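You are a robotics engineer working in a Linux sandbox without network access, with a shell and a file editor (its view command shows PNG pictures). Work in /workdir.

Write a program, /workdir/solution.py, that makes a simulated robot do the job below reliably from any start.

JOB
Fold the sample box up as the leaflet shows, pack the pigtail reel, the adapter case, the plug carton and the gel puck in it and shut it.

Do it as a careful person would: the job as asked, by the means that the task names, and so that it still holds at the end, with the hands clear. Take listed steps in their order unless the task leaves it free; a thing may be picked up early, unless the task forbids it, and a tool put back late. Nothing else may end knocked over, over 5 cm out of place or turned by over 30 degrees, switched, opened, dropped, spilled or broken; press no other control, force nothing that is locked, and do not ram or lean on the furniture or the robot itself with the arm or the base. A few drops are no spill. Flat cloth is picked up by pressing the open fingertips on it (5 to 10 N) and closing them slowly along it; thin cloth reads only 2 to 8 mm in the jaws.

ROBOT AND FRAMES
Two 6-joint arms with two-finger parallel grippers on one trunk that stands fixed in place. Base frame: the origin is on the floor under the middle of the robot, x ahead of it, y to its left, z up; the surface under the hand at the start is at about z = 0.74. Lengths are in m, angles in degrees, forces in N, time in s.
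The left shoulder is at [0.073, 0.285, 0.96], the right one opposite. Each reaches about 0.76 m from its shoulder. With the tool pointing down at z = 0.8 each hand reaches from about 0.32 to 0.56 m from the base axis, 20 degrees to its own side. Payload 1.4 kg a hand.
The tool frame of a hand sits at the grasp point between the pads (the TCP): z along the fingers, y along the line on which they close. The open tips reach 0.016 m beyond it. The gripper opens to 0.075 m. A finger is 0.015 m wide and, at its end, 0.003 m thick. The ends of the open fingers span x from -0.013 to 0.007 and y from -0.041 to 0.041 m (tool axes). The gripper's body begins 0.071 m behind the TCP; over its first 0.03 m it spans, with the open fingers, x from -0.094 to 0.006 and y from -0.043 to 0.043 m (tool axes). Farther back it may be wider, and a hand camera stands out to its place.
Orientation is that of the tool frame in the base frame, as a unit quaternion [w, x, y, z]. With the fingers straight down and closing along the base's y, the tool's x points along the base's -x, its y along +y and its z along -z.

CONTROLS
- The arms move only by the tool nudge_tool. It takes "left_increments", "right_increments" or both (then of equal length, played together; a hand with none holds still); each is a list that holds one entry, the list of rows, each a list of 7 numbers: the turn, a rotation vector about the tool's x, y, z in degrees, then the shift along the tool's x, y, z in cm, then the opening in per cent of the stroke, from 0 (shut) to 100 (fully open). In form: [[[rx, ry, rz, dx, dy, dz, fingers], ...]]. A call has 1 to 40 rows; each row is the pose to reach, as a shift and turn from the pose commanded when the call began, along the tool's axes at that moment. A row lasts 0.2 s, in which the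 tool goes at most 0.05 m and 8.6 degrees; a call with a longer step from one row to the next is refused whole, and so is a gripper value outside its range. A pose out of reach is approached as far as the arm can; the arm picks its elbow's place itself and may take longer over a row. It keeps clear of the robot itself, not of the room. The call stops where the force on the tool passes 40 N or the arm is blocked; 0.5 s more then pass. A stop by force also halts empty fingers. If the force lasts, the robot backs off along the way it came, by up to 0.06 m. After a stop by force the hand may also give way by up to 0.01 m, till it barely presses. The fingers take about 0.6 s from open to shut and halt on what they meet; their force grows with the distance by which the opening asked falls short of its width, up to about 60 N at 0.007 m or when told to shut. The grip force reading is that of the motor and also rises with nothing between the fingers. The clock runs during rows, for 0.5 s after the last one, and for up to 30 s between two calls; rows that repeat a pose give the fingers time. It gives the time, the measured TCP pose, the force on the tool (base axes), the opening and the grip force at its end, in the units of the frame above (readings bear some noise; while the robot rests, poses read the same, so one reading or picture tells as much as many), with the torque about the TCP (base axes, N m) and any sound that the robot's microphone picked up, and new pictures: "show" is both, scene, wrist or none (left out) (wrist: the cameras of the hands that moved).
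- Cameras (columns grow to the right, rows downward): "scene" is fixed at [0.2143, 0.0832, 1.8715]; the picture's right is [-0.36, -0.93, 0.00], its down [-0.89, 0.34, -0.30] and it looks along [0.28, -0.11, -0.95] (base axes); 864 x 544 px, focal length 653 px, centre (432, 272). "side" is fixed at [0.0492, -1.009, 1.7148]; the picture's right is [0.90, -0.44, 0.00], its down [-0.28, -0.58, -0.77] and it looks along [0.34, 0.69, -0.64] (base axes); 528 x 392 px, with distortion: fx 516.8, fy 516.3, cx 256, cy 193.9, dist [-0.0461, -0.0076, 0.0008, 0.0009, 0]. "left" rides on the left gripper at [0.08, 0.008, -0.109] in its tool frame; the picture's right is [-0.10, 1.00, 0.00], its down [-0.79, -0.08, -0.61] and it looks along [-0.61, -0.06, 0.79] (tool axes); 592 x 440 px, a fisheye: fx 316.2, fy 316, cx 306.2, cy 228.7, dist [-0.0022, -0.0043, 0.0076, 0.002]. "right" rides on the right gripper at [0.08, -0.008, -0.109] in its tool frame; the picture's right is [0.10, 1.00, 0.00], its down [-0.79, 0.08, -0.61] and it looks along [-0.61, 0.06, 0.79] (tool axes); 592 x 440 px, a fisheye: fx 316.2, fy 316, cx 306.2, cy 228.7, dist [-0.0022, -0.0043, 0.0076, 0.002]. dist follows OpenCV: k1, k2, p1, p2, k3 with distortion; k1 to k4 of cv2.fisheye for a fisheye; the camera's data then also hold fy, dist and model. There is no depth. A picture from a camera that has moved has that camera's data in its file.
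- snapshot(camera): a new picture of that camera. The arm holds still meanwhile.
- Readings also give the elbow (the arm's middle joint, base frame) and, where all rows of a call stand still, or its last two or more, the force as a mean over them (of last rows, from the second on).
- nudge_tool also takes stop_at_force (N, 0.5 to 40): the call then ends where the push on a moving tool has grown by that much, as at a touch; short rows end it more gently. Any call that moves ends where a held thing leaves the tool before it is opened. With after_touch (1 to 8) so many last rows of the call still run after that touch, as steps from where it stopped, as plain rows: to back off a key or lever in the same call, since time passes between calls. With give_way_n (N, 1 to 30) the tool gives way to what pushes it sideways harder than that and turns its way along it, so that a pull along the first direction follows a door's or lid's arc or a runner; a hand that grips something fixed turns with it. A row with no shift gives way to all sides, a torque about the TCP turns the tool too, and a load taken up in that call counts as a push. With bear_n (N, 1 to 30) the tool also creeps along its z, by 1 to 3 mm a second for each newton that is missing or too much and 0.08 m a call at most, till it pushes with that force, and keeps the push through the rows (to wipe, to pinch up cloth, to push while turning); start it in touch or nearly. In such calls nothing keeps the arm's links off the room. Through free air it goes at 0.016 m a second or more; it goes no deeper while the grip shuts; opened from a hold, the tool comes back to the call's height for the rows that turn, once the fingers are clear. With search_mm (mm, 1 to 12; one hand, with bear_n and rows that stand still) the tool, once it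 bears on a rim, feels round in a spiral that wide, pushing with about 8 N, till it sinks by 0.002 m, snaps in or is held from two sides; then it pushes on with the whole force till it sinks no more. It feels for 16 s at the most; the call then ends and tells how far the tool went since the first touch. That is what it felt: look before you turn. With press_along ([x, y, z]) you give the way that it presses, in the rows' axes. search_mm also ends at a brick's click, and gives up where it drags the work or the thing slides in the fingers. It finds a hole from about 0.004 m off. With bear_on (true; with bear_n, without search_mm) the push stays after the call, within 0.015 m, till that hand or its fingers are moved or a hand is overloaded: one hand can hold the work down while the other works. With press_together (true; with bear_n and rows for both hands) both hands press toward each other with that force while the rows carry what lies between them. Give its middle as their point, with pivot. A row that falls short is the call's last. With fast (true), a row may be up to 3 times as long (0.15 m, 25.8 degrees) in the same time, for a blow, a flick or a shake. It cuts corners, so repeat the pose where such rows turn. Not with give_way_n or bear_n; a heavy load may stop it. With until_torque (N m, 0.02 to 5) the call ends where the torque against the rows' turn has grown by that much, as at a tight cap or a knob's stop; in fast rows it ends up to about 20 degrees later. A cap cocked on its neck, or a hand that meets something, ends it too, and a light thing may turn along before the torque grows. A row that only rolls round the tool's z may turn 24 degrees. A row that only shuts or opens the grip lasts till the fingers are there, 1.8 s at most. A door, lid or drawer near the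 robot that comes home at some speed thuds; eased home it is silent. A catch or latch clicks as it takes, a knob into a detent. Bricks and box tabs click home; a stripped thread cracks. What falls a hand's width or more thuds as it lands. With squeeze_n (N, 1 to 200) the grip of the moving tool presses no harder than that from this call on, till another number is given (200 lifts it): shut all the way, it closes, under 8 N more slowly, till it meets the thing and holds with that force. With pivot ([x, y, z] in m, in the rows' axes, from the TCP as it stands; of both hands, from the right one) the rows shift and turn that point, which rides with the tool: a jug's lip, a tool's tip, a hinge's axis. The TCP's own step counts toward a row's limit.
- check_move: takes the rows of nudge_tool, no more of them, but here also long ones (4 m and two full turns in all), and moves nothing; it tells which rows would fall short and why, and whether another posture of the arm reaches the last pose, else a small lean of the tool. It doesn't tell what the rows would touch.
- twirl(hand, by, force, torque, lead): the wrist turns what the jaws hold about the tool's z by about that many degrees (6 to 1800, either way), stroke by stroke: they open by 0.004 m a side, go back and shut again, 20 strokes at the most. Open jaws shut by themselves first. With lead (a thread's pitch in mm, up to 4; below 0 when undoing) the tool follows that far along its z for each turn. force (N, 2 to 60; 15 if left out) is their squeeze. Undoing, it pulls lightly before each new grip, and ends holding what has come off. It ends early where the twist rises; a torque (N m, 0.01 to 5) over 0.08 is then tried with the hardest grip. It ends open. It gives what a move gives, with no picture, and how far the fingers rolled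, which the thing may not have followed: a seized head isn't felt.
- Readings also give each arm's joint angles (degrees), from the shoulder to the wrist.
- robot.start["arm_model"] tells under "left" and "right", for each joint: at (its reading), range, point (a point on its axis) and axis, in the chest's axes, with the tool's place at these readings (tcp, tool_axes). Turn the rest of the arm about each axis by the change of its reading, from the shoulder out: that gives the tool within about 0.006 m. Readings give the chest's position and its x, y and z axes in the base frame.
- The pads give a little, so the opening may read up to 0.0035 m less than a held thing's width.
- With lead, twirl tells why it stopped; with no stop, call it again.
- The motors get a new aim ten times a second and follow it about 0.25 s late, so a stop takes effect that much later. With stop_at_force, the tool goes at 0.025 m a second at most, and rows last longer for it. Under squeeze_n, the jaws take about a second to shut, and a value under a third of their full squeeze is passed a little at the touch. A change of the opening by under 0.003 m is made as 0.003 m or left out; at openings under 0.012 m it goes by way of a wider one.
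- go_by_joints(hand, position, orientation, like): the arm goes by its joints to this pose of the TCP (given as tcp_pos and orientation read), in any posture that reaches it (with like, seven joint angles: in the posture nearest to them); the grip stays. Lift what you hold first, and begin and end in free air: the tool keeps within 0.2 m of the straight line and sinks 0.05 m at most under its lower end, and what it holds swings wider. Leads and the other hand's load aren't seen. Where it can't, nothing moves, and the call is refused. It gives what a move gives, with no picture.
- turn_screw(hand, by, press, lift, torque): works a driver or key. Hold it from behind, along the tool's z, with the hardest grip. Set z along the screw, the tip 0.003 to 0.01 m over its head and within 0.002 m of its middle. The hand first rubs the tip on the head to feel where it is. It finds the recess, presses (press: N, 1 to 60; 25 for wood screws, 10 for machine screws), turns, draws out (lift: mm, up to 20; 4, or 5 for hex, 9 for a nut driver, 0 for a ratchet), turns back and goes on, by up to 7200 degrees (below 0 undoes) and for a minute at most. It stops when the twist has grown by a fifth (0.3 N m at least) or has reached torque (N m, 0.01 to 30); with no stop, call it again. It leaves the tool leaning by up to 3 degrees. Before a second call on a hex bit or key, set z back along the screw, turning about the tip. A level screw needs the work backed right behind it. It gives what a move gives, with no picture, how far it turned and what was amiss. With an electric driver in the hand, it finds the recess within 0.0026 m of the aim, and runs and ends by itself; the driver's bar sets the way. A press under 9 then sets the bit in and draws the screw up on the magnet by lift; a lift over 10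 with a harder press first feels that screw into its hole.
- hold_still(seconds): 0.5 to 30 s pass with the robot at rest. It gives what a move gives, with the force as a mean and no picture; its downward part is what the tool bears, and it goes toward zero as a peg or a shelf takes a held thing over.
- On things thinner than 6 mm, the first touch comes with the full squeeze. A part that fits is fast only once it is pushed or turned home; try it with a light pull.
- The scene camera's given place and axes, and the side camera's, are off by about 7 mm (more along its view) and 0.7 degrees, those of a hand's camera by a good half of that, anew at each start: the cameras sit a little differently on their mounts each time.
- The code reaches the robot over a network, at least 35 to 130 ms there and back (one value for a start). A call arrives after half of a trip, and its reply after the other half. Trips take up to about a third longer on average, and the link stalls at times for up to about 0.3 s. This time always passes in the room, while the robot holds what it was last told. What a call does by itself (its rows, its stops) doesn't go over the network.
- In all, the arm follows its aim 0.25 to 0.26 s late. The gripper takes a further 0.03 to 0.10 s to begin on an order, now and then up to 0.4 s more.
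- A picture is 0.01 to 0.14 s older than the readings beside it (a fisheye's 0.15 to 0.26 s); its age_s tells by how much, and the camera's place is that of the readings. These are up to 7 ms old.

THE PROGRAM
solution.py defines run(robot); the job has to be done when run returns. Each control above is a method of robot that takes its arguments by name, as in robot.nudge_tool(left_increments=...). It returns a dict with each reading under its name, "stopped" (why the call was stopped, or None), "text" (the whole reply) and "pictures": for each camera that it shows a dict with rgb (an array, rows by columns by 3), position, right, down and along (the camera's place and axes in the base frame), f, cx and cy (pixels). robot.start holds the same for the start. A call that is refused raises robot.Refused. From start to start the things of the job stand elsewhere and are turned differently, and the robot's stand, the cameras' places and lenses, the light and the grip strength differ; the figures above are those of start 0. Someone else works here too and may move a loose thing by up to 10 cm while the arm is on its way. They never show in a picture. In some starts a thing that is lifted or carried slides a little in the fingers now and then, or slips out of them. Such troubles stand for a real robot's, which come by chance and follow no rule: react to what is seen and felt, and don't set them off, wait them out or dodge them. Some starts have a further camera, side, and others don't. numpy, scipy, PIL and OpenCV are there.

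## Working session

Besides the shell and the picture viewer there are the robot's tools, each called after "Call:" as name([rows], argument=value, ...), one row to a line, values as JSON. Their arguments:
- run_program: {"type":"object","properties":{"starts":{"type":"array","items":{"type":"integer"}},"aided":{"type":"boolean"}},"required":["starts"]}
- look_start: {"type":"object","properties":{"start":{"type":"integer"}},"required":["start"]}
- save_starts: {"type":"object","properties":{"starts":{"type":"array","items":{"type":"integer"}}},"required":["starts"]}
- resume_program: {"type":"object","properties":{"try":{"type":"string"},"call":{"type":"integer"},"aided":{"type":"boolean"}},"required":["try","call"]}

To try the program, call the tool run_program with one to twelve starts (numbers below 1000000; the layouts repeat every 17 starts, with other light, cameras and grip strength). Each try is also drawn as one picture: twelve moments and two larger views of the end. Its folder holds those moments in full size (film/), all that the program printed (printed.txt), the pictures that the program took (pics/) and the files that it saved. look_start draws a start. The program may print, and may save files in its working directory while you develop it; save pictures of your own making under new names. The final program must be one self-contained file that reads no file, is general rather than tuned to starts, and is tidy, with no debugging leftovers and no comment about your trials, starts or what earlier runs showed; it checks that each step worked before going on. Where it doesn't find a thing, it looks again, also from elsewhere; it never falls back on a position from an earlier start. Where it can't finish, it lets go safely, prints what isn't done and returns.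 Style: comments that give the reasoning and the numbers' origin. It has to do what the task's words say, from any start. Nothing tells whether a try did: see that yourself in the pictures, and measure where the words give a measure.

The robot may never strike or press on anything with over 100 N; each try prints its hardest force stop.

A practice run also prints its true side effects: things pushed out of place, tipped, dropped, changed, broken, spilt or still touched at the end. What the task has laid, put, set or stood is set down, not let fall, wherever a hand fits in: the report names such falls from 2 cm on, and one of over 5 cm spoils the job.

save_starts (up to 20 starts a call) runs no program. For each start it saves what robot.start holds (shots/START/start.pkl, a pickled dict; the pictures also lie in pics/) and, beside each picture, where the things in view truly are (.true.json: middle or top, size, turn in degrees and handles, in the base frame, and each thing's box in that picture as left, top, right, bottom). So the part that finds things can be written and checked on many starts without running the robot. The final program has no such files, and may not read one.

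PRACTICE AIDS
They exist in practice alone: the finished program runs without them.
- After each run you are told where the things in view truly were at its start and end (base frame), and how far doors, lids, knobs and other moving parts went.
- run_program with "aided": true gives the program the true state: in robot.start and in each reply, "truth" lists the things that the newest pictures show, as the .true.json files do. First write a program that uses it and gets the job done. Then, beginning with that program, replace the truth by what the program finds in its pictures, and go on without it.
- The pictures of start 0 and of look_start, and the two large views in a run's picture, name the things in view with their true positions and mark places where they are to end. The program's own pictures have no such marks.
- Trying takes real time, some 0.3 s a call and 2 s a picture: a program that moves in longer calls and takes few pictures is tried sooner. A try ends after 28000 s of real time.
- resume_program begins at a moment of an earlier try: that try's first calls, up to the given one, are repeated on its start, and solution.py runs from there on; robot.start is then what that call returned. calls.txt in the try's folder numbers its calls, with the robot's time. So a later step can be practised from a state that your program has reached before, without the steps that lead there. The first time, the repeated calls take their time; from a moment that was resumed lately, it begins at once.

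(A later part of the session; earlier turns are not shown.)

```bash
cd /workdir && cat src/b_vision.py
```

```text
# ---------------------------------------------------------------- cameras

def camera_pose(pic):
    return pose(np.c_[pic["right"], pic["down"], pic["along"]], pic["position"])


def project(pic, P):
    """Pixels of points given in the camera's frame."""
    x, y, z = P[..., 0], P[..., 1], P[..., 2]
    if pic.get("model") == "fisheye":
        r = np.hypot(x, y) + 1e-12
        t = np.arctan2(r, z)
        scale = t * np.polyval([*pic["dist"][::-1], 1], t * t) / r
        a, b = x * scale, y * scale
    else:
        a, b = x / np.maximum(z, 1e-6), y / np.maximum(z, 1e-6)
        if "dist" in pic:
            k1, k2, p1, p2, k3 = pic["dist"]
            r2 = a * a + b * b
            scale = np.polyval([k3, k2, k1, 1], r2)
            a, b = (a * scale + 2 * p1 * a * b + p2 * (r2 + 2 * a * a),
                    b * scale + p1 * (r2 + 2 * b * b) + 2 * p2 * a * b)
    return np.stack([pic["f"] * a + pic["cx"], pic.get("fy", pic["f"]) * b + pic["cy"]], -1)


def sample(image, pixels, outside=0):
    """Image values between pixels; the first pixel's middle is at (0.5, 0.5)."""
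    q = np.clip(pixels - 0.5, -9, 9999).astype(np.float32)
    return cv2.remap(image, q[..., 0], q[..., 1], cv2.INTER_LINEAR, borderValue=[outside] * 3)


def colours(pic):
    """Log red/green, log blue/green and log brightness, each less the mat's.

    Measuring against the teal mat takes out every camera's own cast and exposure."""
    if "colours" not in pic:
        log = np.log(pic["rgb"].astype(np.float32) + 12)
        c = np.dstack([log[..., 0] - log[..., 1], log[..., 2] - log[..., 1], log.mean(2)])
        mat = np.array([-0.36, 0.01, 4.95], np.float32)
        for reach in (0.16, 0.07):
            near = (abs(c[..., 0] - mat[0]) < reach) & (abs(c[..., 1] - mat[1]) < 0.7 * reach)
            if near.sum() > 500:
                mat = np.median(c[near], 0)
        pic["colours"] = c - mat
    return pic["colours"]


def evidence(pic):
    """1 where the picture shows brown card, -1 where it shows the mat, 0 where it shows anything else."""
    if "evidence" not in pic:
        a, b, _ = np.moveaxis(colours(pic), -1, 0)
        pic["evidence"] = np.float32((a > 0.42) & (a < 0.75) & (b < -0.14) & (b > -0.5)) - (np.hypot(a, b) < 0.12)
    return pic["evidence"]


def nudged(T, x):
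    """A pose changed by three turns (degrees) and three shifts (mm) along its own axes."""
    return T @ pose(turn(x[:3]), x[3:6] / 1000)


def solve(residual, x, spread, scales, weight=1.0):
    """One robust Gauss-Newton step, with a prior of the given spread about zero."""
    r = residual(x)
    J = np.array([(residual(x + 0.01 * e) - r) / 0.01 for e in np.eye(len(x))]).T
    prior, step = 1 / np.asarray(spread, float) ** 2, np.zeros(len(x))
    for scale in scales:
        w = weight / (1 + ((r + J @ step) / scale) ** 2) / max(1.0, scale) ** 2
        step = -np.linalg.solve(J.T @ (J * w[:, None]) + np.diag(prior), J.T @ (w * r) + prior * x)
    return x + step


def steepest(profile, s):
    """Where each row of values rises most, between the positions s."""
    g = np.maximum(np.diff(profile, axis=1), 0) ** 2
    return (g * (s[..., 1:] + s[..., :-1]) / 2).sum(1) / (g.sum(1) + 1e-9)


def fit_mount(pic, M, gap):
    """The hand camera's true pose in the tool frame, from its given pose M and the fingers' outline.

    The mounts are some 4 mm off, more than the card is thick. The outline (mm) runs up a finger's
    back, over its 2.75 mm end and down the flared side of its pad."""
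    points, along = [], []
    for s in (-1, 1):
        corners = np.array([[6, 6.3, -4.7], [6, 2.75, 15.3], [6, 0, 15.3], [-5, 0, 15.3], [-22, 0, -4.7]])
        corners = (corners / 1000 + gap / 2 * Y) * [1, s, 1]
        stops = np.linspace(0.05, 0.85, 9), np.linspace(0.4, 0.6, 5), (0.3, 0.5, 0.7), np.linspace(0.15, 0.9, 7)
        for a, b, ts in zip(corners, corners[1:], stops):
            points += [a + (b - a) * t for t in ts]
            along += [s * unit(b - a)] * len(ts)
    points, half = np.array(points), len(points) // 2
    uv = project(pic, apply(inv(M), points))
    t = project(pic, apply(inv(M), points + 0.001 * np.array(along))) - uv
    normal = np.c_[-t[:, 1], t[:, 0]] / np.linalg.norm(t, axis=1)[:, None]
    grey = cv2.GaussianBlur(pic["rgb"].astype(np.float32).sum(2), (0, 0), 0.7)
    log = np.log(grey + 30)
    shifts = np.mgrid[-24:25, -24:25].reshape(2, -1).T[:, None]
    score = np.clip(sample(log, uv + shifts + 2 * normal) - sample(log, uv + shifts - 2 * normal), -0.5, 0.5)
    uv[:half] += shifts[score[:, :half].sum(1).argmax()]
    uv[half:] += shifts[score[:, half:].sum(1).argmax()]
    s = np.arange(-3.5, 3.51, 0.5)
    profile = sample(grey, uv[:, None] + normal[:, None] * s[:, None])
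    seen, clear = uv + normal * steepest(profile, s)[:, None], profile[:, -1] > 1.3 * profile[:, 0]

    def residual(x):
        return ((project(pic, apply(inv(nudged(M, x)), points)) - seen) * normal).sum(1)

    x = np.zeros(6)
    for scale in (20, 3, 1, 0.5, 0.4):
        x = solve(residual, x, [0.3] * 3 + [3] * 3, [scale], 4.0 * clear)
    return nudged(M, x)


# ---------------------------------------------------------------- the box
# Box frame: on the table under the base's middle, x along the long side, y towards the lid.
# The panels' outlines (mm) were measured in pictures of the flat blank.

CARD = 0.003


def make_panels():
    """name: (parent, a point on its crease, the crease's axis, outline in the flat blank)."""
    def mirrored(outline):
        return [(-x, y) for x, y in outline][::-1]

    def whole(half):
        return half + mirrored(half)

    P = {"base": ("", (0, 0), (0, 0), whole([(91.5, -76.5), (91.5, 76.5)]))}
    P["front"] = ("base", (0, -76.5), (-1, 0), whole([(93, -121.7), (93, -76.5)]))
    P["top"] = ("front", (0, -121.7), (-1, 0), whole([(88.6, -128.4), (88.6, -121.7)]))
    P["inner"] = ("top", (0, -128.4), (-1, 0), whole(
        [(33, -171.2), (34.5, -174.1), (66.1, -174.1), (67.6, -171.2), (85.8, -171.2), (88.6, -128.4)]))
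    P["back"] = ("base", (0, 76.5), (1, 0), whole([(91.4, 76.5), (91.4, 121.3)]))
    P["lid"] = ("back", (0, 121.3), (1, 0), whole([(87, 121.3), (87, 264.5)]))
    P["flap"] = ("lid", (0, 264.5), (1, 0), whole([(82.5, 264.5), (70.2, 301.3)]))
    for s, flip in ((1, list), (-1, mirrored)):
        P["side", s] = ("base", (91.5 * s, 0), (0, -s), flip(
            [(91.5, -73.2), (136.5, -73.2), (136.5, 73.2), (91.5, 73.2)]))
        P["ear", s, -1] = (("side", s), (0, -73.2), (-1, 0), flip(
            [(94.9, -131.7), (124.6, -131.7), (134.6, -111.9), (134.6, -73.2), (94.9, -73.2)]))
        P["ear", s, 1] = (("side", s), (0, 73.2), (1, 0), flip(
            [(94.9, 73.2), (134.6, 73.2), (134.6, 105.5), (124.5, 125.7), (94.9, 125.7)]))
        P["wing", s] = ("lid", (87 * s, 0), (0, -s), flip(
            [(87, 127.2), (100, 132.8), (112, 146.4), (123.9, 168.4), (123.9, 243.5), (87, 258.2)]))
    slot = [(32.2, -72.1), (32.2, -67.5), (68.7, -67.5), (68.7, -72.1)]
    return ({name: (parent, np.array([*pivot, 1.5]) / 1000, np.array([*axis, 0.0]), np.array(outline) / 1000)
             for name, (parent, pivot, axis, outline) in P.items()},
            [np.array(slot) / 1000, np.array(mirrored(slot)) / 1000])


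PANELS, SLOTS = make_panels()


def frames(angles):
    """Where each panel has gone from its place in the flat blank, at these crease angles."""
    F = {"": np.eye(4)}
    for name, (parent, pivot, axis, _) in PANELS.items():
        F[name] = F[parent] @ about(pivot, axis * angles.get(name, 0.0))
    del F[""]
    return F


def inside(outline, p):
    a, b = outline[None], np.roll(outline, -1, 0)[None]
    x, y = p[:, None, 0], p[:, None, 1]
    crosses = (a[..., 1] > y) != (b[..., 1] > y)
    crosses &= x < a[..., 0] + (y - a[..., 1]) * (b[..., 0] - a[..., 0]) / (b[..., 1] - a[..., 1] + 1e-15)
    return crosses.sum(1) % 2 == 1


def rim_points(step=0.005):
    """Points round every panel and slot: the panel's number, the point and the way out of the card."""
    rows = []
    for k, outline in [(k, p[3]) for k, p in enumerate(PANELS.values())] + [(0, slot) for slot in SLOTS]:
        for a, b in zip(outline, np.roll(outline, -1, 0)):
            n, t = round(np.linalg.norm(b - a) / step), unit(b - a)
            rows += [(k, *(a + (b - a) * (i + 0.5) / n), CARD / 2, t[1], -t[0], 0) for i in range(n)]
    rows = np.array(rows)
    return rows[:, 0].astype(int), rows[:, 1:4], rows[:, 4:]


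RIM = rim_points()
# The outlines with their edges cut in four, since a fisheye bends them.
OUTLINES = {name: np.array([(*(a + (b - a) * i / 4), CARD / 2) for a, b in zip(p[3], np.roll(p[3], -1, 0))
                            for i in range(4)]) for name, p in PANELS.items()}


def placed(F, panel, P):
    M = np.array(list(F.values()))[panel]
    return np.einsum("nij,nj->ni", M[:, :3, :3], P) + M[:, :3, 3]


def first_hit(F, eye, rays):
    """The multiple of each ray at which it first meets the card (inf: never)."""
    nearest = np.full(len(rays), np.inf)
    for name, T in F.items():
        o, d = apply(inv(T), eye), rays @ T[:3, :3]
        for face in (0, CARD):
            t = (face - o[2]) / np.where(abs(d[:, 2]) < 1e-9, 1e-9, d[:, 2])
            p = o[:2] + t[:, None] * d[:, :2]
            hit = (t > 0) & (t < nearest) & inside(PANELS[name][3], p)
            if name == "base":
                hit &= ~inside(SLOTS[0], p) & ~inside(SLOTS[1], p)
            nearest[hit] = t[hit]
    return nearest


def silhouette(pic, C, angles):
    """The rim points that a camera at C (box frame) sees against the mat, with pixels, normals and distances."""
    panel, P, out = RIM
    F, eye, Ci = frames(angles), C[:3, 3], inv(C)
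    R = np.array(list(F.values()))[panel, :3, :3]
    out, up = np.einsum("nij,nj->ni", R, out), R[:, :, 2]
    along, view = np.cross(up, out), placed(F, panel, P) - eye
    distance = np.linalg.norm(view, axis=1)
    # Of a cut edge that faces the camera the far corner makes the outline, else the near one.
    corner = np.sign((up * view).sum(1)) * np.where((out * view).sum(1) < 0, 1, -1)
    P = P + np.outer(corner * CARD / 2, UP)
    points = placed(F, panel, P)
    beside = np.cross(view, along)
    beside *= (np.sign((beside * out).sum(1)) / (np.linalg.norm(beside, axis=1) + 1e-9))[:, None]
    uv = project(pic, apply(Ci, points))
    t = project(pic, apply(Ci, points + 0.001 * along)) - uv
    normal = np.c_[t[:, 1], -t[:, 0]] / (np.linalg.norm(t, axis=1)[:, None] + 1e-9)
    normal *= np.sign(((project(pic, apply(Ci, points + 0.001 * beside)) - uv) * normal).sum(1))[:, None]
    size = np.array(pic["rgb"].shape[1::-1])
    k = np.flatnonzero((uv > 4).all(1) & (uv < size - 4).all(1) & (apply(Ci, points)[:, 2] > 0.01))
    past = points[k] + beside[k] * np.maximum(0.0022, 2.5 * distance[k] / pic["f"])[:, None]
    k = k[np.isinf(first_hit(F, eye, past - eye))]
    return panel[k], P[k], uv[k], normal[k], distance[k]


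def card_edges(pic, uv, normal, reach):
    """How far along each normal brown card gives way to teal mat, and where it does so at all."""
    rgb = pic["rgb"].astype(np.float32)
    s = np.arange(-reach.max() - 4, reach.max() + 4.01, 0.5)
    line = sample(rgb, uv[:, None] + normal[:, None] * s[:, None])
    warm = line[..., 0] - line[..., 2]
    tone, i = warm / (line.sum(2) + 30), np.arange(8, len(s) - 8)
    card = np.max([tone[:, i - k] for k in (4, 6, 8)], 0) > 0.09
    mat = np.min([tone[:, i + k] for k in (3, 5, 7)], 0) < -0.05
    drop = tone[:, i - 3] - tone[:, i + 3] + tone[:, i - 1] - tone[:, i + 1]
    far = abs(s[i]) / reach[:, None]
    score = np.where(card & mat & (far <= 1), drop * (1 - 0.5 * far**2), 0)
    window = i[score.argmax(1)][:, None] + np.arange(-6, 7)
    return steepest(-np.take_along_axis(warm, window, 1), s[window]), score.max(1) > 0.12


def cover(pic, C, angles):
    """How many more pixels of card than of mat lie within the box's outline, for a camera at C (box frame)."""
    mask, Ci = np.zeros(pic["rgb"].shape[:2], np.uint8), inv(C)
    for name, F in frames(angles).items():
        uv = np.clip(project(pic, apply(Ci @ F, OUTLINES[name])) - 0.5, -3000, 3000)
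        cv2.fillPoly(mask, [np.int32(8 * uv)], 1, shift=3)
    return evidence(pic)[mask > 0].sum()


class Estimate:
    """A Kalman filter over all that the pictures tell, in degrees and mm.

    A joint stands some degrees off its reading: by a fixed offset, and by a play that changes
    as it moves. The scene camera's mount, the box's pose and its creases make up the rest."""

    FIXED = {"left": np.arange(0, 6), "right": np.arange(6, 12)}
    PLAY = {"left": np.arange(12, 18), "right": np.arange(18, 24)}
    SCENE, BOX = np.arange(24, 30), np.arange(30, 36)
    CREASE = {name: 35 + k for k, name in enumerate(PANELS) if k}
    PLAY_SPREAD = 0.4

    def __init__(self):
        self.x, self.origin = np.zeros(50), np.eye(4)
        self.P = np.diag(np.r_[[1.5, 1.5, 2, 2.5, 2, 2] * 2, [self.PLAY_SPREAD] * 12,
                               0.5, 0.5, 0.5, 5, 5, 10, [1] * 6, [0.1] * 14] ** 2)

    def offsets(self, hand, x=None):
        x = self.x if x is None else x
        return x[self.FIXED[hand]] + x[self.PLAY[hand]]

    def box(self, x=None):
        return nudged(self.origin, (self.x if x is None else x)[self.BOX])

    def angles(self, x=None):
        return {name: (self.x if x is None else x)[k] for name, k in self.CREASE.items()}

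    def rim(self):
        return apply(self.box(), placed(frames(self.angles()), *RIM[:2]))

    def camera(self, pic, x=None):
        if "hand" in pic:
            return tool_at(pic["hand"], pic["joints"] + self.offsets(pic["hand"], x)) @ pic["mount"]
        return nudged(camera_pose(pic), (self.x if x is None else x)[self.SCENE])

    def reset(self, k, value, spread):
        self.x[k], self.P[k], self.P[:, k] = value, 0, 0
        self.P[k, k] = np.square(spread)

    def expect(self, crease, angle, spread):
        self.reset(self.CREASE[crease], angle, spread)

    def put_box(self, T, mm, degrees, lying=True):
        self.origin = on_table(*T[:2, 3], yaw_of(T)) if lying else T
        self.reset(self.BOX, 0, [0.25, 0.25, degrees, mm, mm, 0.4] if lying else [degrees] * 3 + [mm] * 3)

    def box_touched(self, mm=2.0, degrees=1.0):
        self.P[self.BOX, self.BOX] += np.square([0, 0, degrees, mm, mm, 0])

    def arm_moved(self, hand, travel):
        """The play is taken to be a new one after the joints have turned by some 20 degrees."""
        k, keep = self.PLAY[hand], np.exp(-0.2 - travel / 20)
        self.x[k] *= keep
        self.P[k] *= keep
        self.P[:, k] *= keep
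        self.P[k, k] += (1 - keep**2) * self.PLAY_SPREAD**2

    def view(self, pic, x=None):
        return inv(self.box(x)) @ self.camera(pic, x)

    def reconsider(self, pics, options):
        """Takes the option for some creases' angles that the pictures bear out best; a change must be worth
        two pixels a degree, so that a crease which they don't show stays as expected."""
        now, views = self.angles(), [self.view(pic) for pic in pics]

        def score(option):
            change = sum(abs(angle - now[crease]) for crease, angle in option.items())
            return sum(cover(pic, C, {**now, **option}) for pic, C in zip(pics, views)) - 2 * change

        for crease, angle in max([{crease: now[crease] for crease in options[0]}, *options], key=score).items():
            self.expect(crease, angle, 4)

    def agreement(self, pic):
        """How many points of the box's outline have card within and mat beyond, and how many contradict it."""
        _, _, uv, normal, distance = silhouette(pic, self.view(pic), self.angles())
        if not len(uv):
            return 0, 0
        step = normal * np.maximum(3, 0.004 * pic["f"] / distance)[:, None]
        within, beyond = sample(evidence(pic), np.array([uv - step, uv + step]))
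        return np.sum((within > 0) & (beyond < 0)), np.sum((within < 0) | (beyond > 0))

    def explains(self, pic):
        right, wrong = self.agreement(pic)
        return wrong < 0.4 * right + 8

    def update(self, pic):
        """Fits the card's outline in a picture, unless too little of it is found."""
        def pixels(x):
            return project(pic, apply(inv(self.view(pic, x)), placed(frames(self.angles(x)), panel, P)))

        used = np.r_[np.r_[self.FIXED[pic["hand"]], self.PLAY[pic["hand"]]] if "hand" in pic else self.SCENE, 30:50]
        x, prior = self.x, np.linalg.inv(self.P)
        for widest in (48, 32, 20, 12, 6, 3, 3):
            panel, P, uv, normal, distance = silhouette(pic, self.view(pic, x), self.angles(x))
            if len(uv) < 10:
                return
            J = np.zeros((len(uv), len(x)))
            for k in used:
                J[:, k] = ((pixels(x + 0.01 * (np.arange(len(x)) == k)) - uv) * normal).sum(1) / 0.01
            reach = np.clip(3 * np.sqrt((J @ self.P * J).sum(1)), 3, widest)
            offset, found = card_edges(pic, uv, normal, reach)
            # Half a pixel and 0.3 mm of model error; neighbours share theirs, so six points count as one.
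            noise, step = np.hypot(0.5, 0.0003 * pic["f"] / distance), np.zeros(len(x))
            for t in np.linspace(1, 0, 5):
                scale = np.maximum(noise, reach / 8 * 4**t)
                weight = found / (1 + ((offset - J @ step) / scale) ** 2) / scale**2 / 6
                information = J.T @ (J * weight[:, None]) + prior
                step = np.linalg.solve(information, J.T @ (weight * offset) + prior @ (self.x - x))
            x = x + step
        if np.sum(found & (abs(offset - J @ step) < 2 * noise)) >= max(15, 0.5 * found.sum()):
            self.x, self.P = x, np.linalg.inv(information)


# ---------------------------------------------------------------- finding things on the table

CELL = 0.002
GRID = np.stack(np.meshgrid(np.arange(0.05, 0.9, CELL), np.arange(-0.66, 0.66, CELL), indexing="ij"), -1)


def table_pixels(pic, camera, height):
    """The picture's pixel for each cell of the level plane at this height over the table."""
    P = apply(inv(camera), np.dstack([GRID, np.full(GRID.shape[:2], TABLE + height)]))
    uv = project(pic, P)
    uv[P[..., 2] < 0.3 * np.linalg.norm(P, axis=2)] = -9
    return uv


def find_mat(pics, cameras):
    """The mat's outline, as far as these pictures show it."""
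    seen = np.any([sample(evidence(pic), table_pixels(pic, camera, 0)) < 0 for pic, camera in zip(pics, cameras)], 0)
    _, labels, stats, _ = cv2.connectedComponentsWithStats(cv2.erode(np.uint8(seen), np.ones((3, 3), np.uint8)))
    large = 1 + np.flatnonzero(stats[1:, cv2.CC_STAT_AREA] * CELL**2 > 0.01)
    return cv2.convexHull(np.float32(GRID[np.isin(labels, large)]))


def find_box(pic, camera, angles, near=None):
    """The box's rough pose from a picture that shows most of it, or None. The box may be known to be near a pose."""
    seen = np.pad(sample(evidence(pic), table_pixels(pic, camera, 0))[::2, ::2], 80)
    middle = np.array([0.42, 0, TABLE]) if near is None else near[:3, 3]
    far = np.maximum(0, np.linalg.norm(GRID[::2, ::2] - middle[:2], axis=2) - 0.15) * (near is not None)
    eye, best = camera[:3, 3] - middle, (0.35, None)
    for yaw in np.arange(-180, 180, 4) if near is None else yaw_of(near) + np.arange(-60, 61, 4):
        stamp = np.zeros((161, 161), np.float32)
        for name, F in frames(angles).items():
            P = apply(pose(turn(yaw * UP)) @ F, OUTLINES[name])
            P = eye + (P - eye) * eye[2] / np.maximum(eye[2] - P[:, 2:], 0.01)
            cv2.fillPoly(stamp, [np.int32(P[:, 1::-1] / (2 * CELL) + 80.5)], 1)
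        share = cv2.matchTemplate(seen, stamp, cv2.TM_CCORR) / (stamp.sum() + 1)
        _, score, _, (j, i) = cv2.minMaxLoc(share - 4 * far)
        if score > best[0]:
            best = (score, on_table(*GRID[2 * i, 2 * j], yaw))
    return best[1]


class Item:
    """A thing to pack: its size (no width: round), a test for its colour, the area that colour covers."""

    def __init__(self, name, length, width, height, colour, area):
        self.name, self.length, self.width, self.height = name, length, width or length, height
        self.round, self.colour, self.area = not width, colour, area
        ring = ([(cos(a), sin(a)) for a in range(0, 360, 10)] if self.round else [(1, 1), (-1, 1), (-1, -1), (1, -1)])
        self.corners = np.array([(x * length / 2, y * self.width / 2, z) for x, y in ring for z in (0, height)])
        self.pose = None  # where it was last seen or put
        self.packed = None  # its pose in the box, once it is in there


def make_items():
    """Sizes were measured in pictures; the colour tests take log red/green and log blue/green less the mat's."""
    return [Item("pigtail reel", 0.054, 0, 0.020, lambda a, b: (a > 0.2) & (a < 0.48) & (b < -0.42), 10e-4),
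            Item("adapter case", 0.068, 0.046, 0.020, lambda a, b: (a < -0.12) & (b < -0.2), 15e-4),
            Item("plug carton", 0.080, 0.036, 0.019, lambda a, b: (a < 0.22) & (b > 0.25), 13e-4),
            Item("gel puck", 0.042, 0, 0.018, lambda a, b: (a > 0.76) & (b < -0.3), 9e-4)]


def item_outline(pic, item, P):
    """Points on the outline of an item at P in the camera's frame, their pixels and outward normals."""
    hull = cv2.convexHull(project(pic, apply(P, item.corners)).astype(np.float32), returnPoints=False)[:, 0]
    points, along = [], []
    for a, b in zip(item.corners[hull], item.corners[np.roll(hull, -1)]):
        n = max(1, round(np.linalg.norm(b - a) / 0.005))
        points += [a + (b - a) * (i + 0.5) / n for i in range(n)]
        along += [unit(b - a)] * n
    points = np.array(points)
    uv = project(pic, apply(P, points))
    t = project(pic, apply(P, points + 0.001 * np.array(along))) - uv
    normal = np.c_[t[:, 1], -t[:, 0]] / (np.linalg.norm(t, axis=1)[:, None] + 1e-9)
    return points, uv, normal * np.sign(((uv - uv.mean(0)) * normal).sum(1))[:, None]


def fit_item(pic, camera, item, T):
    """Refines an item's pose from its outline against mat or card; gives it with the share of outline that fits."""
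    c, card = cv2.GaussianBlur(colours(pic), (0, 0), 0.7)[..., :2], evidence(pic) > 0
    grounds = [np.zeros(2)] + [np.median(c[card], 0)] * int(card.sum() > 3000)
    contrast = np.float32(np.min([np.linalg.norm(c - ground, axis=2) for ground in grounds], 0))
    Ci, x = inv(camera), np.zeros(6)
    # Seen from close by, its size tells the item's height better than the arm's joints do.
    tilt, height = (2, 8) if "hand" in pic else (0.3, 1)
    spread = [tilt, tilt, 0.01 if item.round else 25, 20, 20, height]
    pixels_per_mm = pic["f"] / np.linalg.norm(T[:3, 3] - camera[:3, 3]) / 1000
    for reach in np.maximum(np.array([14, 9, 5, 3, 2]) * pixels_per_mm, 2.5):
        points, uv, normal = item_outline(pic, item, Ci @ nudged(T, x))
        s = np.arange(-reach - 3, reach + 3.01, 0.5)
        line, i = sample(contrast, uv[:, None] + normal[:, None] * s[:, None], 9), np.arange(6, len(s) - 6)
        edge = (line[:, i - 4] > 0.2) & (line[:, i + 6] < 0.11)
        fall = np.minimum(line[:, i - 2], 0.32) - line[:, i + 2]
        score = np.where(edge, fall * (1 - 0.5 * (s[i] / reach) ** 2), 0)
        window, found = i[score.argmax(1)][:, None] + np.arange(-6, 4), score.max(1) > 0.04
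        seen = uv + normal * steepest(-np.take_along_axis(line, window, 1), s[window])[:, None]

        def residual(x):
            return ((project(pic, apply(Ci @ nudged(T, x), points)) - seen) * normal).sum(1)

        x = solve(residual, x, spread, np.geomspace(reach / 2, max(0.8, reach / 6), 3), found)
    return nudged(T, x), np.mean(found & (abs(residual(x)) < max(2.0, 1.5 * pixels_per_mm)))


def find_item(pic, camera, item):
    """Looks for an item lying anywhere in the picture; its pose or None."""
    a, b, _ = np.moveaxis(sample(colours(pic), table_pixels(pic, camera, item.height)), -1, 0)
    patches = cv2.morphologyEx(np.uint8(item.colour(a, b)), cv2.MORPH_CLOSE, np.ones((7, 7), np.uint8))
    count, labels, stats, _ = cv2.connectedComponentsWithStats(patches)
    best = (0.45, None)
    for k in range(1, count):
        if not 0.2 < stats[k, cv2.CC_STAT_AREA] * CELL**2 / item.area < 3.5:
            continue
        cells = GRID[labels == k]
        long = np.linalg.eigh(np.cov(cells.T))[1][:, 1]
        for extra in (0,) if item.round else (0, 60, -60):
            guess = on_table(*cells.mean(0), np.degrees(np.arctan2(long[1], long[0])) + extra)
            T, share = fit_item(pic, camera, item, guess)
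            if share > best[0]:
                best = (share, T)
    return best[1]
```

```bash
cd /workdir && cat src/c_robot.py
```

```text
# ---------------------------------------------------------------- moving the soft arms

class Trouble(Exception):
    """A step has not worked."""


# A leg of a move: where the tool is truly to go, the jaws' gap, the force that the point `at` is to
# push with there, the length of a row, the number of rows to stay on for, and the torque to turn with.
Leg = namedtuple("Leg", "pose gap push step wait at twist", defaults=(None, ZERO, 0.02, 0, TIP, ZERO))

STIFFNESS = np.array([80, 80, 80, 10, 10, 10.0])  # N m per radian, from how far the joints yield to a push
LAG = np.array([[-0.35, -1.35, -1.0, -0.9, -0.8, -0.6], [0.35, 1.0, 0.7, 0.8, 0.6, 0.6]])  # by friction, each way
SLACK = 0.125  # an arm 0.15 m from its command counts as blocked


def read_pose(reply, hand):
    return pose(Rotation.from_quat(np.roll(reply[hand + "_orientation"], -1)).as_matrix(), reply[hand + "_tcp_pos"])


def steps_between(A, B, length, degrees):
    D = inv(A) @ B
    return int(np.ceil(max(np.linalg.norm(D[:3, 3]) / length, np.linalg.norm(turn_of(D)) / degrees, 1e-3)))


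class Arm:
    """Turns true poses and forces into rows that allow for the joints' offsets, friction and give."""

    def __init__(self, hand, start, estimate):
        self.hand, self.estimate = hand, estimate
        self.command = self.reading = read_pose(start, hand)
        self.gap = self.gap_read = start[hand + "_finger_gap"]
        self.push, self.lead, self.lag = np.zeros(6), np.zeros(6), LAG
        self.aim = self.read_joints()
        pic = start["pictures"][hand]
        self.given_mount = inv(self.reading) @ camera_pose(pic)
        self.mount = fit_mount(pic, self.given_mount, self.gap)

    def read_joints(self):
        return joints(self.hand, self.reading)[0]

    def true_joints(self):
        return self.read_joints() + self.estimate.offsets(self.hand)

    def pose(self):
        return tool_at(self.hand, self.true_joints())

    def aimed_pose(self):
        return tool_at(self.hand, self.aim + self.estimate.offsets(self.hand))

    def trim(self):
        """At rest in free air: learns from its miss how far each joint trails its command that way."""
        miss = self.aim - self.read_joints()
        self.lag = np.clip(self.lag + 0.7 * miss * (self.lead == self.lag), LAG - 0.8, LAG + 0.8)
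        self.aim, self.lead = self.read_joints(), self.lead + miss

    def row(self, q, gap, push, at):
        """The pose to command so that the joints truly come to q."""
        before, self.aim = self.aim, q - self.estimate.offsets(self.hand)
        self.lead = np.clip(self.lead + 8 * (self.aim - before), *self.lag)
        give, plain = np.degrees(torques(self.hand, q, at, push) / STIFFNESS), tool_at(self.hand, self.aim)
        for share in np.arange(1, 0, -0.05):
            T = tool_at(self.hand, np.clip(self.aim + self.lead + share * give, LOW + 2, HIGH - 2))
            if np.linalg.norm(T[:3, 3] - plain[:3, 3]) < SLACK:
                break
        self.gap, self.push = self.gap if gap is None else gap, push
        return T, self.gap

    def rows(self, legs):
        """Straight lines to legs that name a pose; a sweep of the joints to those that name six angles."""
        rows = []
        for leg in legs:
            q0, A, push = self.aim + self.estimate.offsets(self.hand), self.aimed_pose(), self.push
            more = np.r_[leg.push, leg.twist] - push
            if leg.pose.ndim == 1:
                n = max(steps_between(A, tool_at(self.hand, leg.pose), leg.step, 7), int(abs(leg.pose - q0).max() / 7))
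                path = [q0 + (leg.pose - q0) * (i + 1) / n for i in range(n)]
            else:
                n = max(steps_between(A, leg.pose, leg.step, 6), int(np.linalg.norm(more) / 4))
                path, margins = zip(*(joints(self.hand, between(A, leg.pose, (i + 1) / n)) for i in range(n)))
                if min(margins) < -4:
                    raise Trouble(f"a pose is out of the {self.hand} hand's reach")
            rows += [self.row(q, leg.gap, push + more * (i + 1) / n, leg.at) for i, q in enumerate(path)]
            rows += rows[-1:] * leg.wait
        return rows

    def increments(self, rows):
        """Rows as nudge_tool takes them, from the pose now commanded."""
        steps = [(inv(self.command) @ T, min(100, 100 * gap / STROKE)) for T, gap in rows]
        self.command = rows[-1][0]
        return [[np.r_[turn_of(D), 100 * D[:3, 3], opening].tolist() for D, opening in steps]]


def split(start, rows):
    """Cuts rows that are longer than nudge_tool allows."""
    result = []
    for T, gap in rows:
        parts = steps_between(start, T, 0.049, 8.5)
        result += [(between(start, T, (j + 1) / parts), gap) for j in range(parts)]
        start = T
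    return result


class Rig:
    """The robot with what is known of it and of the box."""

    def __init__(self, robot):
        self.robot, self.estimate = robot, Estimate()
        self.arms = {hand: Arm(hand, robot.start, self.estimate) for hand in HANDS}
        self.reply, self.items, self.rests, self.clicks = robot.start, make_items(), {}, 0

    def call(self, control, **arguments):
        try:
            reply = getattr(self.robot, control)(**arguments)
        except self.robot.Refused as refusal:
            for arm in self.arms.values():
                arm.command = arm.reading
            raise Trouble(refusal) from refusal
        if "time" in reply:
            self.reply = reply
            self.clicks += sum(line.count("click") for line in reply["text"].splitlines() if line.startswith("heard"))
            for hand, arm in self.arms.items():
                before = arm.read_joints()
                arm.reading, arm.gap_read = read_pose(reply, hand), reply[hand + "_finger_gap"]
                travel = np.linalg.norm(arm.read_joints() - before)
                if travel > 0.3:
                    self.estimate.arm_moved(hand, travel)
        return reply

    def move(self, legs, sliding=False, **options):
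        """Plays each hand's legs together; raises Trouble where the robot stops them.

        The robot also stops where card slides out from between the fingers; with `sliding` the move
        then goes on. A stop takes the push off both hands, so the other one is told its pose again."""
        try:
            rows = {hand: self.arms[hand].rows(legs[hand]) for hand in legs}
            while any(rows.values()):
                rows = {hand: split(self.arms[hand].command, rows[hand]) for hand in rows}
                count = max(map(len, rows.values()))
                rows = {hand: rest + rest[-1:] * (count - len(rest)) for hand, rest in rows.items()}
                arguments = {hand + "_increments": self.arms[hand].increments(rows[hand][:40]) for hand in rows}
                reply, done = self.call("nudge_tool", show="none", **arguments, **options), 40
                if reply["stopped"] or "out of reach" in reply["text"]:
                    for hand, arm in self.arms.items():
                        rows.setdefault(hand, [(arm.command, arm.gap)] * count)
                        arm.command = arm.reading
                    if not (sliding and "left the tool" in str(reply["stopped"])):
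                        raise Trouble(reply["stopped"] or "an arm fell short of its pose")
                    done = min(int(re.search(r"row (\d+)", reply["stopped"])[1]), count - 1)
                rows = {hand: rest[done:] for hand, rest in rows.items()}
        except Trouble:
            for arm in self.arms.values():
                arm.aim, arm.push, arm.lead = arm.read_joints(), np.zeros(6), np.zeros(6)
            raise

    def go(self, hand, *legs, **options):
        self.move({hand: legs}, **options)

    def picture(self, camera, settle=True):
        """A fisheye's picture is up to 0.26 s old, so the arm first comes to rest."""
        if settle and camera in HANDS:
            self.call("hold_still", seconds=0.5)
        pic = dict(self.call("snapshot", camera=camera)["pictures"][camera])
        if camera in HANDS:
            arm = self.arms[camera]
            pic.update(hand=camera, mount=arm.mount, joints=joints(camera, camera_pose(pic) @ inv(arm.given_mount))[0])
        return pic

    def look(self, camera, *doubts):
        """Brings the estimate up to date. Each doubt lists options for creases that may not be as expected."""
        pic = self.picture(camera)
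        for options in doubts:
            self.estimate.reconsider([pic], options)
        self.estimate.update(pic)
        return pic

    def angle(self, crease):
        return self.estimate.angles()[crease]

    def place_of(self, panel="base", angles=()):
        """The motion that takes a panel from the flat blank to the table, with these creases changed."""
        return self.estimate.box() @ frames({**self.estimate.angles(), **dict(angles)})[panel]


# Corners of the gripper's body, of its wider rail, of the wrist and of the camera.
HULL = np.array([(x, s * y, z) for s in (-1, 1) for x, y, z in (
    (-0.094, 0.043, -0.071), (0.006, 0.043, -0.071), (-0.094, 0.055, -0.1), (0.006, 0.055, -0.1),
    (-0.085, 0.04, -0.2), (0.0, 0.04, -0.2), (0.1, 0.02, -0.1))])


def ease(hand, poses):
    """The least room along these poses, in degrees to a joint's limit or in mm round the hand's body.

    Besides the table there are the robot's own beam (up to x = 0.16 and z = 0.86) and its trunk behind x = 0.02."""
    def room(T):
        x, y, z = apply(T, HULL).T
        gaps = z - TABLE - 0.006, np.maximum(x - 0.17, z - 0.87), np.maximum(x - 0.03, abs(y) - 0.13)
        return min(joints(hand, T)[1] - 2, 1000 * np.min(gaps))

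    return min(map(room, poses))


def easiest(hand, options, poses_of, cost=lambda option: 0):
    """The option whose poses leave 12 degrees of room, or come nearest to that, at the least cost."""
    score, best = max(((min(12, ease(hand, poses_of(o))) - cost(o), k) for k, o in enumerate(options)))
    if ease(hand, poses_of(options[best])) < 0:
        raise Trouble(f"the {hand} hand can't reach")
    return options[best]


def headroom(rig):
    """The height over the table at which the fingertips clear the box."""
    return max(0.09, rig.estimate.rim()[:, 2].max() - TABLE + 0.04)


def travel(rig, hand, T, gap=None):
    """Goes up, sweeps across by the joints and comes down to T."""
    def raised(T):
        """High up, the arm reaches only with the fingers pitched outward."""
        tip = apply(T, TIP)
        lift, across = shift(max(0, TABLE + headroom(rig) - tip[2]) * UP), unit(np.cross(tip - shoulder(hand), UP))
        options = [lift @ about(tip, pitch * across) @ T for pitch in (0, 6, -6, 12, -12, 18, 24, 30, 36)]
        return max(options, key=lambda option: min(joints(hand, option)[1], joints(hand, T)[1], 6))

    up = Leg(raised(rig.arms[hand].aimed_pose()), step=0.035)
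    rig.go(hand, up, Leg(joints(hand, raised(T))[0], gap, step=0.04), Leg(T, step=0.025))


def park(rig, hand):
    """Beside the work and out of the scene camera's way, with the hand's own camera turned a little towards it."""
    R = turn(-18 * SIDE[hand] * UP)
    T = tool(R @ [0.26, 0, -1], -R[:, 0], [0.33, 0.34 * SIDE[hand], TABLE + 0.17])
    if steps_between(rig.arms[hand].aimed_pose(), T, 0.02, 6) > 1:
        travel(rig, hand, T, STROKE)


def home_in(rig, hand, target, within=0.002):
    """Looks and corrects in free air until the fingertips stand at target(), which follows the estimate."""
    arm = rig.arms[hand]
    for _ in range(3):
        if not rig.estimate.explains(rig.look(hand)):
            raise Trouble("the box isn't as it was last seen")
        if np.linalg.norm(apply(arm.pose(), TIP) - apply(target(), TIP)) < within:
            return
        arm.trim()
        rig.go(hand, Leg(target()))


def let_go(rig, hands=HANDS):
    """Takes the push off the hands, opens them a little and backs each out along its fingers."""
    hands = [hand for hand in hands if rig.arms[hand].pose()[2, 3] < TABLE + headroom(rig) + 0.02]
    for hand in hands:
        arm = rig.arms[hand]
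        with suppress(Trouble):
            rig.go(hand, Leg(arm.pose()), Leg(arm.pose(), max(0.03, arm.gap_read + 0.008), wait=2), sliding=True)
    for hand in hands:
        for _ in range(3):
            with suppress(Trouble):
                rig.go(hand, Leg(rig.arms[hand].aimed_pose() @ shift(-0.02 * UP), step=0.01), sliding=True)


def stand_back(rig):
    """Parks the hands; one that the other was in the way of gets a second turn."""
    for hand in 2 * HANDS:
        with suppress(Trouble):
            park(rig, hand)


def views(rig):
    """Pictures from above and from the parked hands, then from each hand at other places, as long as wanted."""
    stand_back(rig)
    for camera in ("scene", *HANDS):
        yield rig.picture(camera)
    for x, y in ((0.3, 0.42), (0.46, 0.42), (0.44, 0.14), (0.3, 0.12)):
        for hand in HANDS:
            place = np.array([x, y * SIDE[hand], TABLE + 0.2])
            outward = unit((place - shoulder(hand)) * [1, 1, 0])
            with suppress(Trouble):
                travel(rig, hand, tool(0.5 * outward - UP, -outward, place))
                pic = rig.picture(hand)
                park(rig, hand)
                yield pic


def survey(rig, *doubts, known=True):
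    """Stands back and finds the box and the creases in doubt afresh; gives the three pictures."""
    def refind(pic):
        T = find_box(pic, estimate.camera(pic), estimate.angles(), estimate.box() if known else None)
        if T is not None:
            estimate.put_box(T, 8, 3)
        return T is not None

    stand_back(rig)
    estimate, pics = rig.estimate, [rig.picture(camera, settle=camera == "left") for camera in ("scene", *HANDS)]
    for _ in range(2):
        if not (refind(pics[0]) or any(map(refind, views(rig)))):
            raise Trouble("the box can't be found")
        # The creases are judged from a closer fit, made on a copy so that no picture counts twice.
        closer = copy.deepcopy(estimate)
        closer.update(pics[0])
        for options in doubts:
            closer.reconsider(pics, options)
            for crease in options[0]:
                estimate.expect(crease, closer.angles()[crease], 4)
        if closer.explains(pics[0]):
            break
    for pic in pics:
        estimate.update(pic)
    rig.note("survey", pics=pics)
    return pics


def each(crease, low, high):
    return [{crease: angle} for angle in range(low, high + 1, 5)]


def until(rig, what, step, done, *doubts, tries=4):
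    """Does a step and looks at the outcome, again and again until it is done."""
    for _ in range(tries):
        if done():
            return
        try:
            step()
        except Trouble as trouble:
            print(f"While {what}: {trouble}.")
            let_go(rig)
        survey(rig, *doubts)
    if not done():
        raise Trouble(f"{what} hasn't worked")
```

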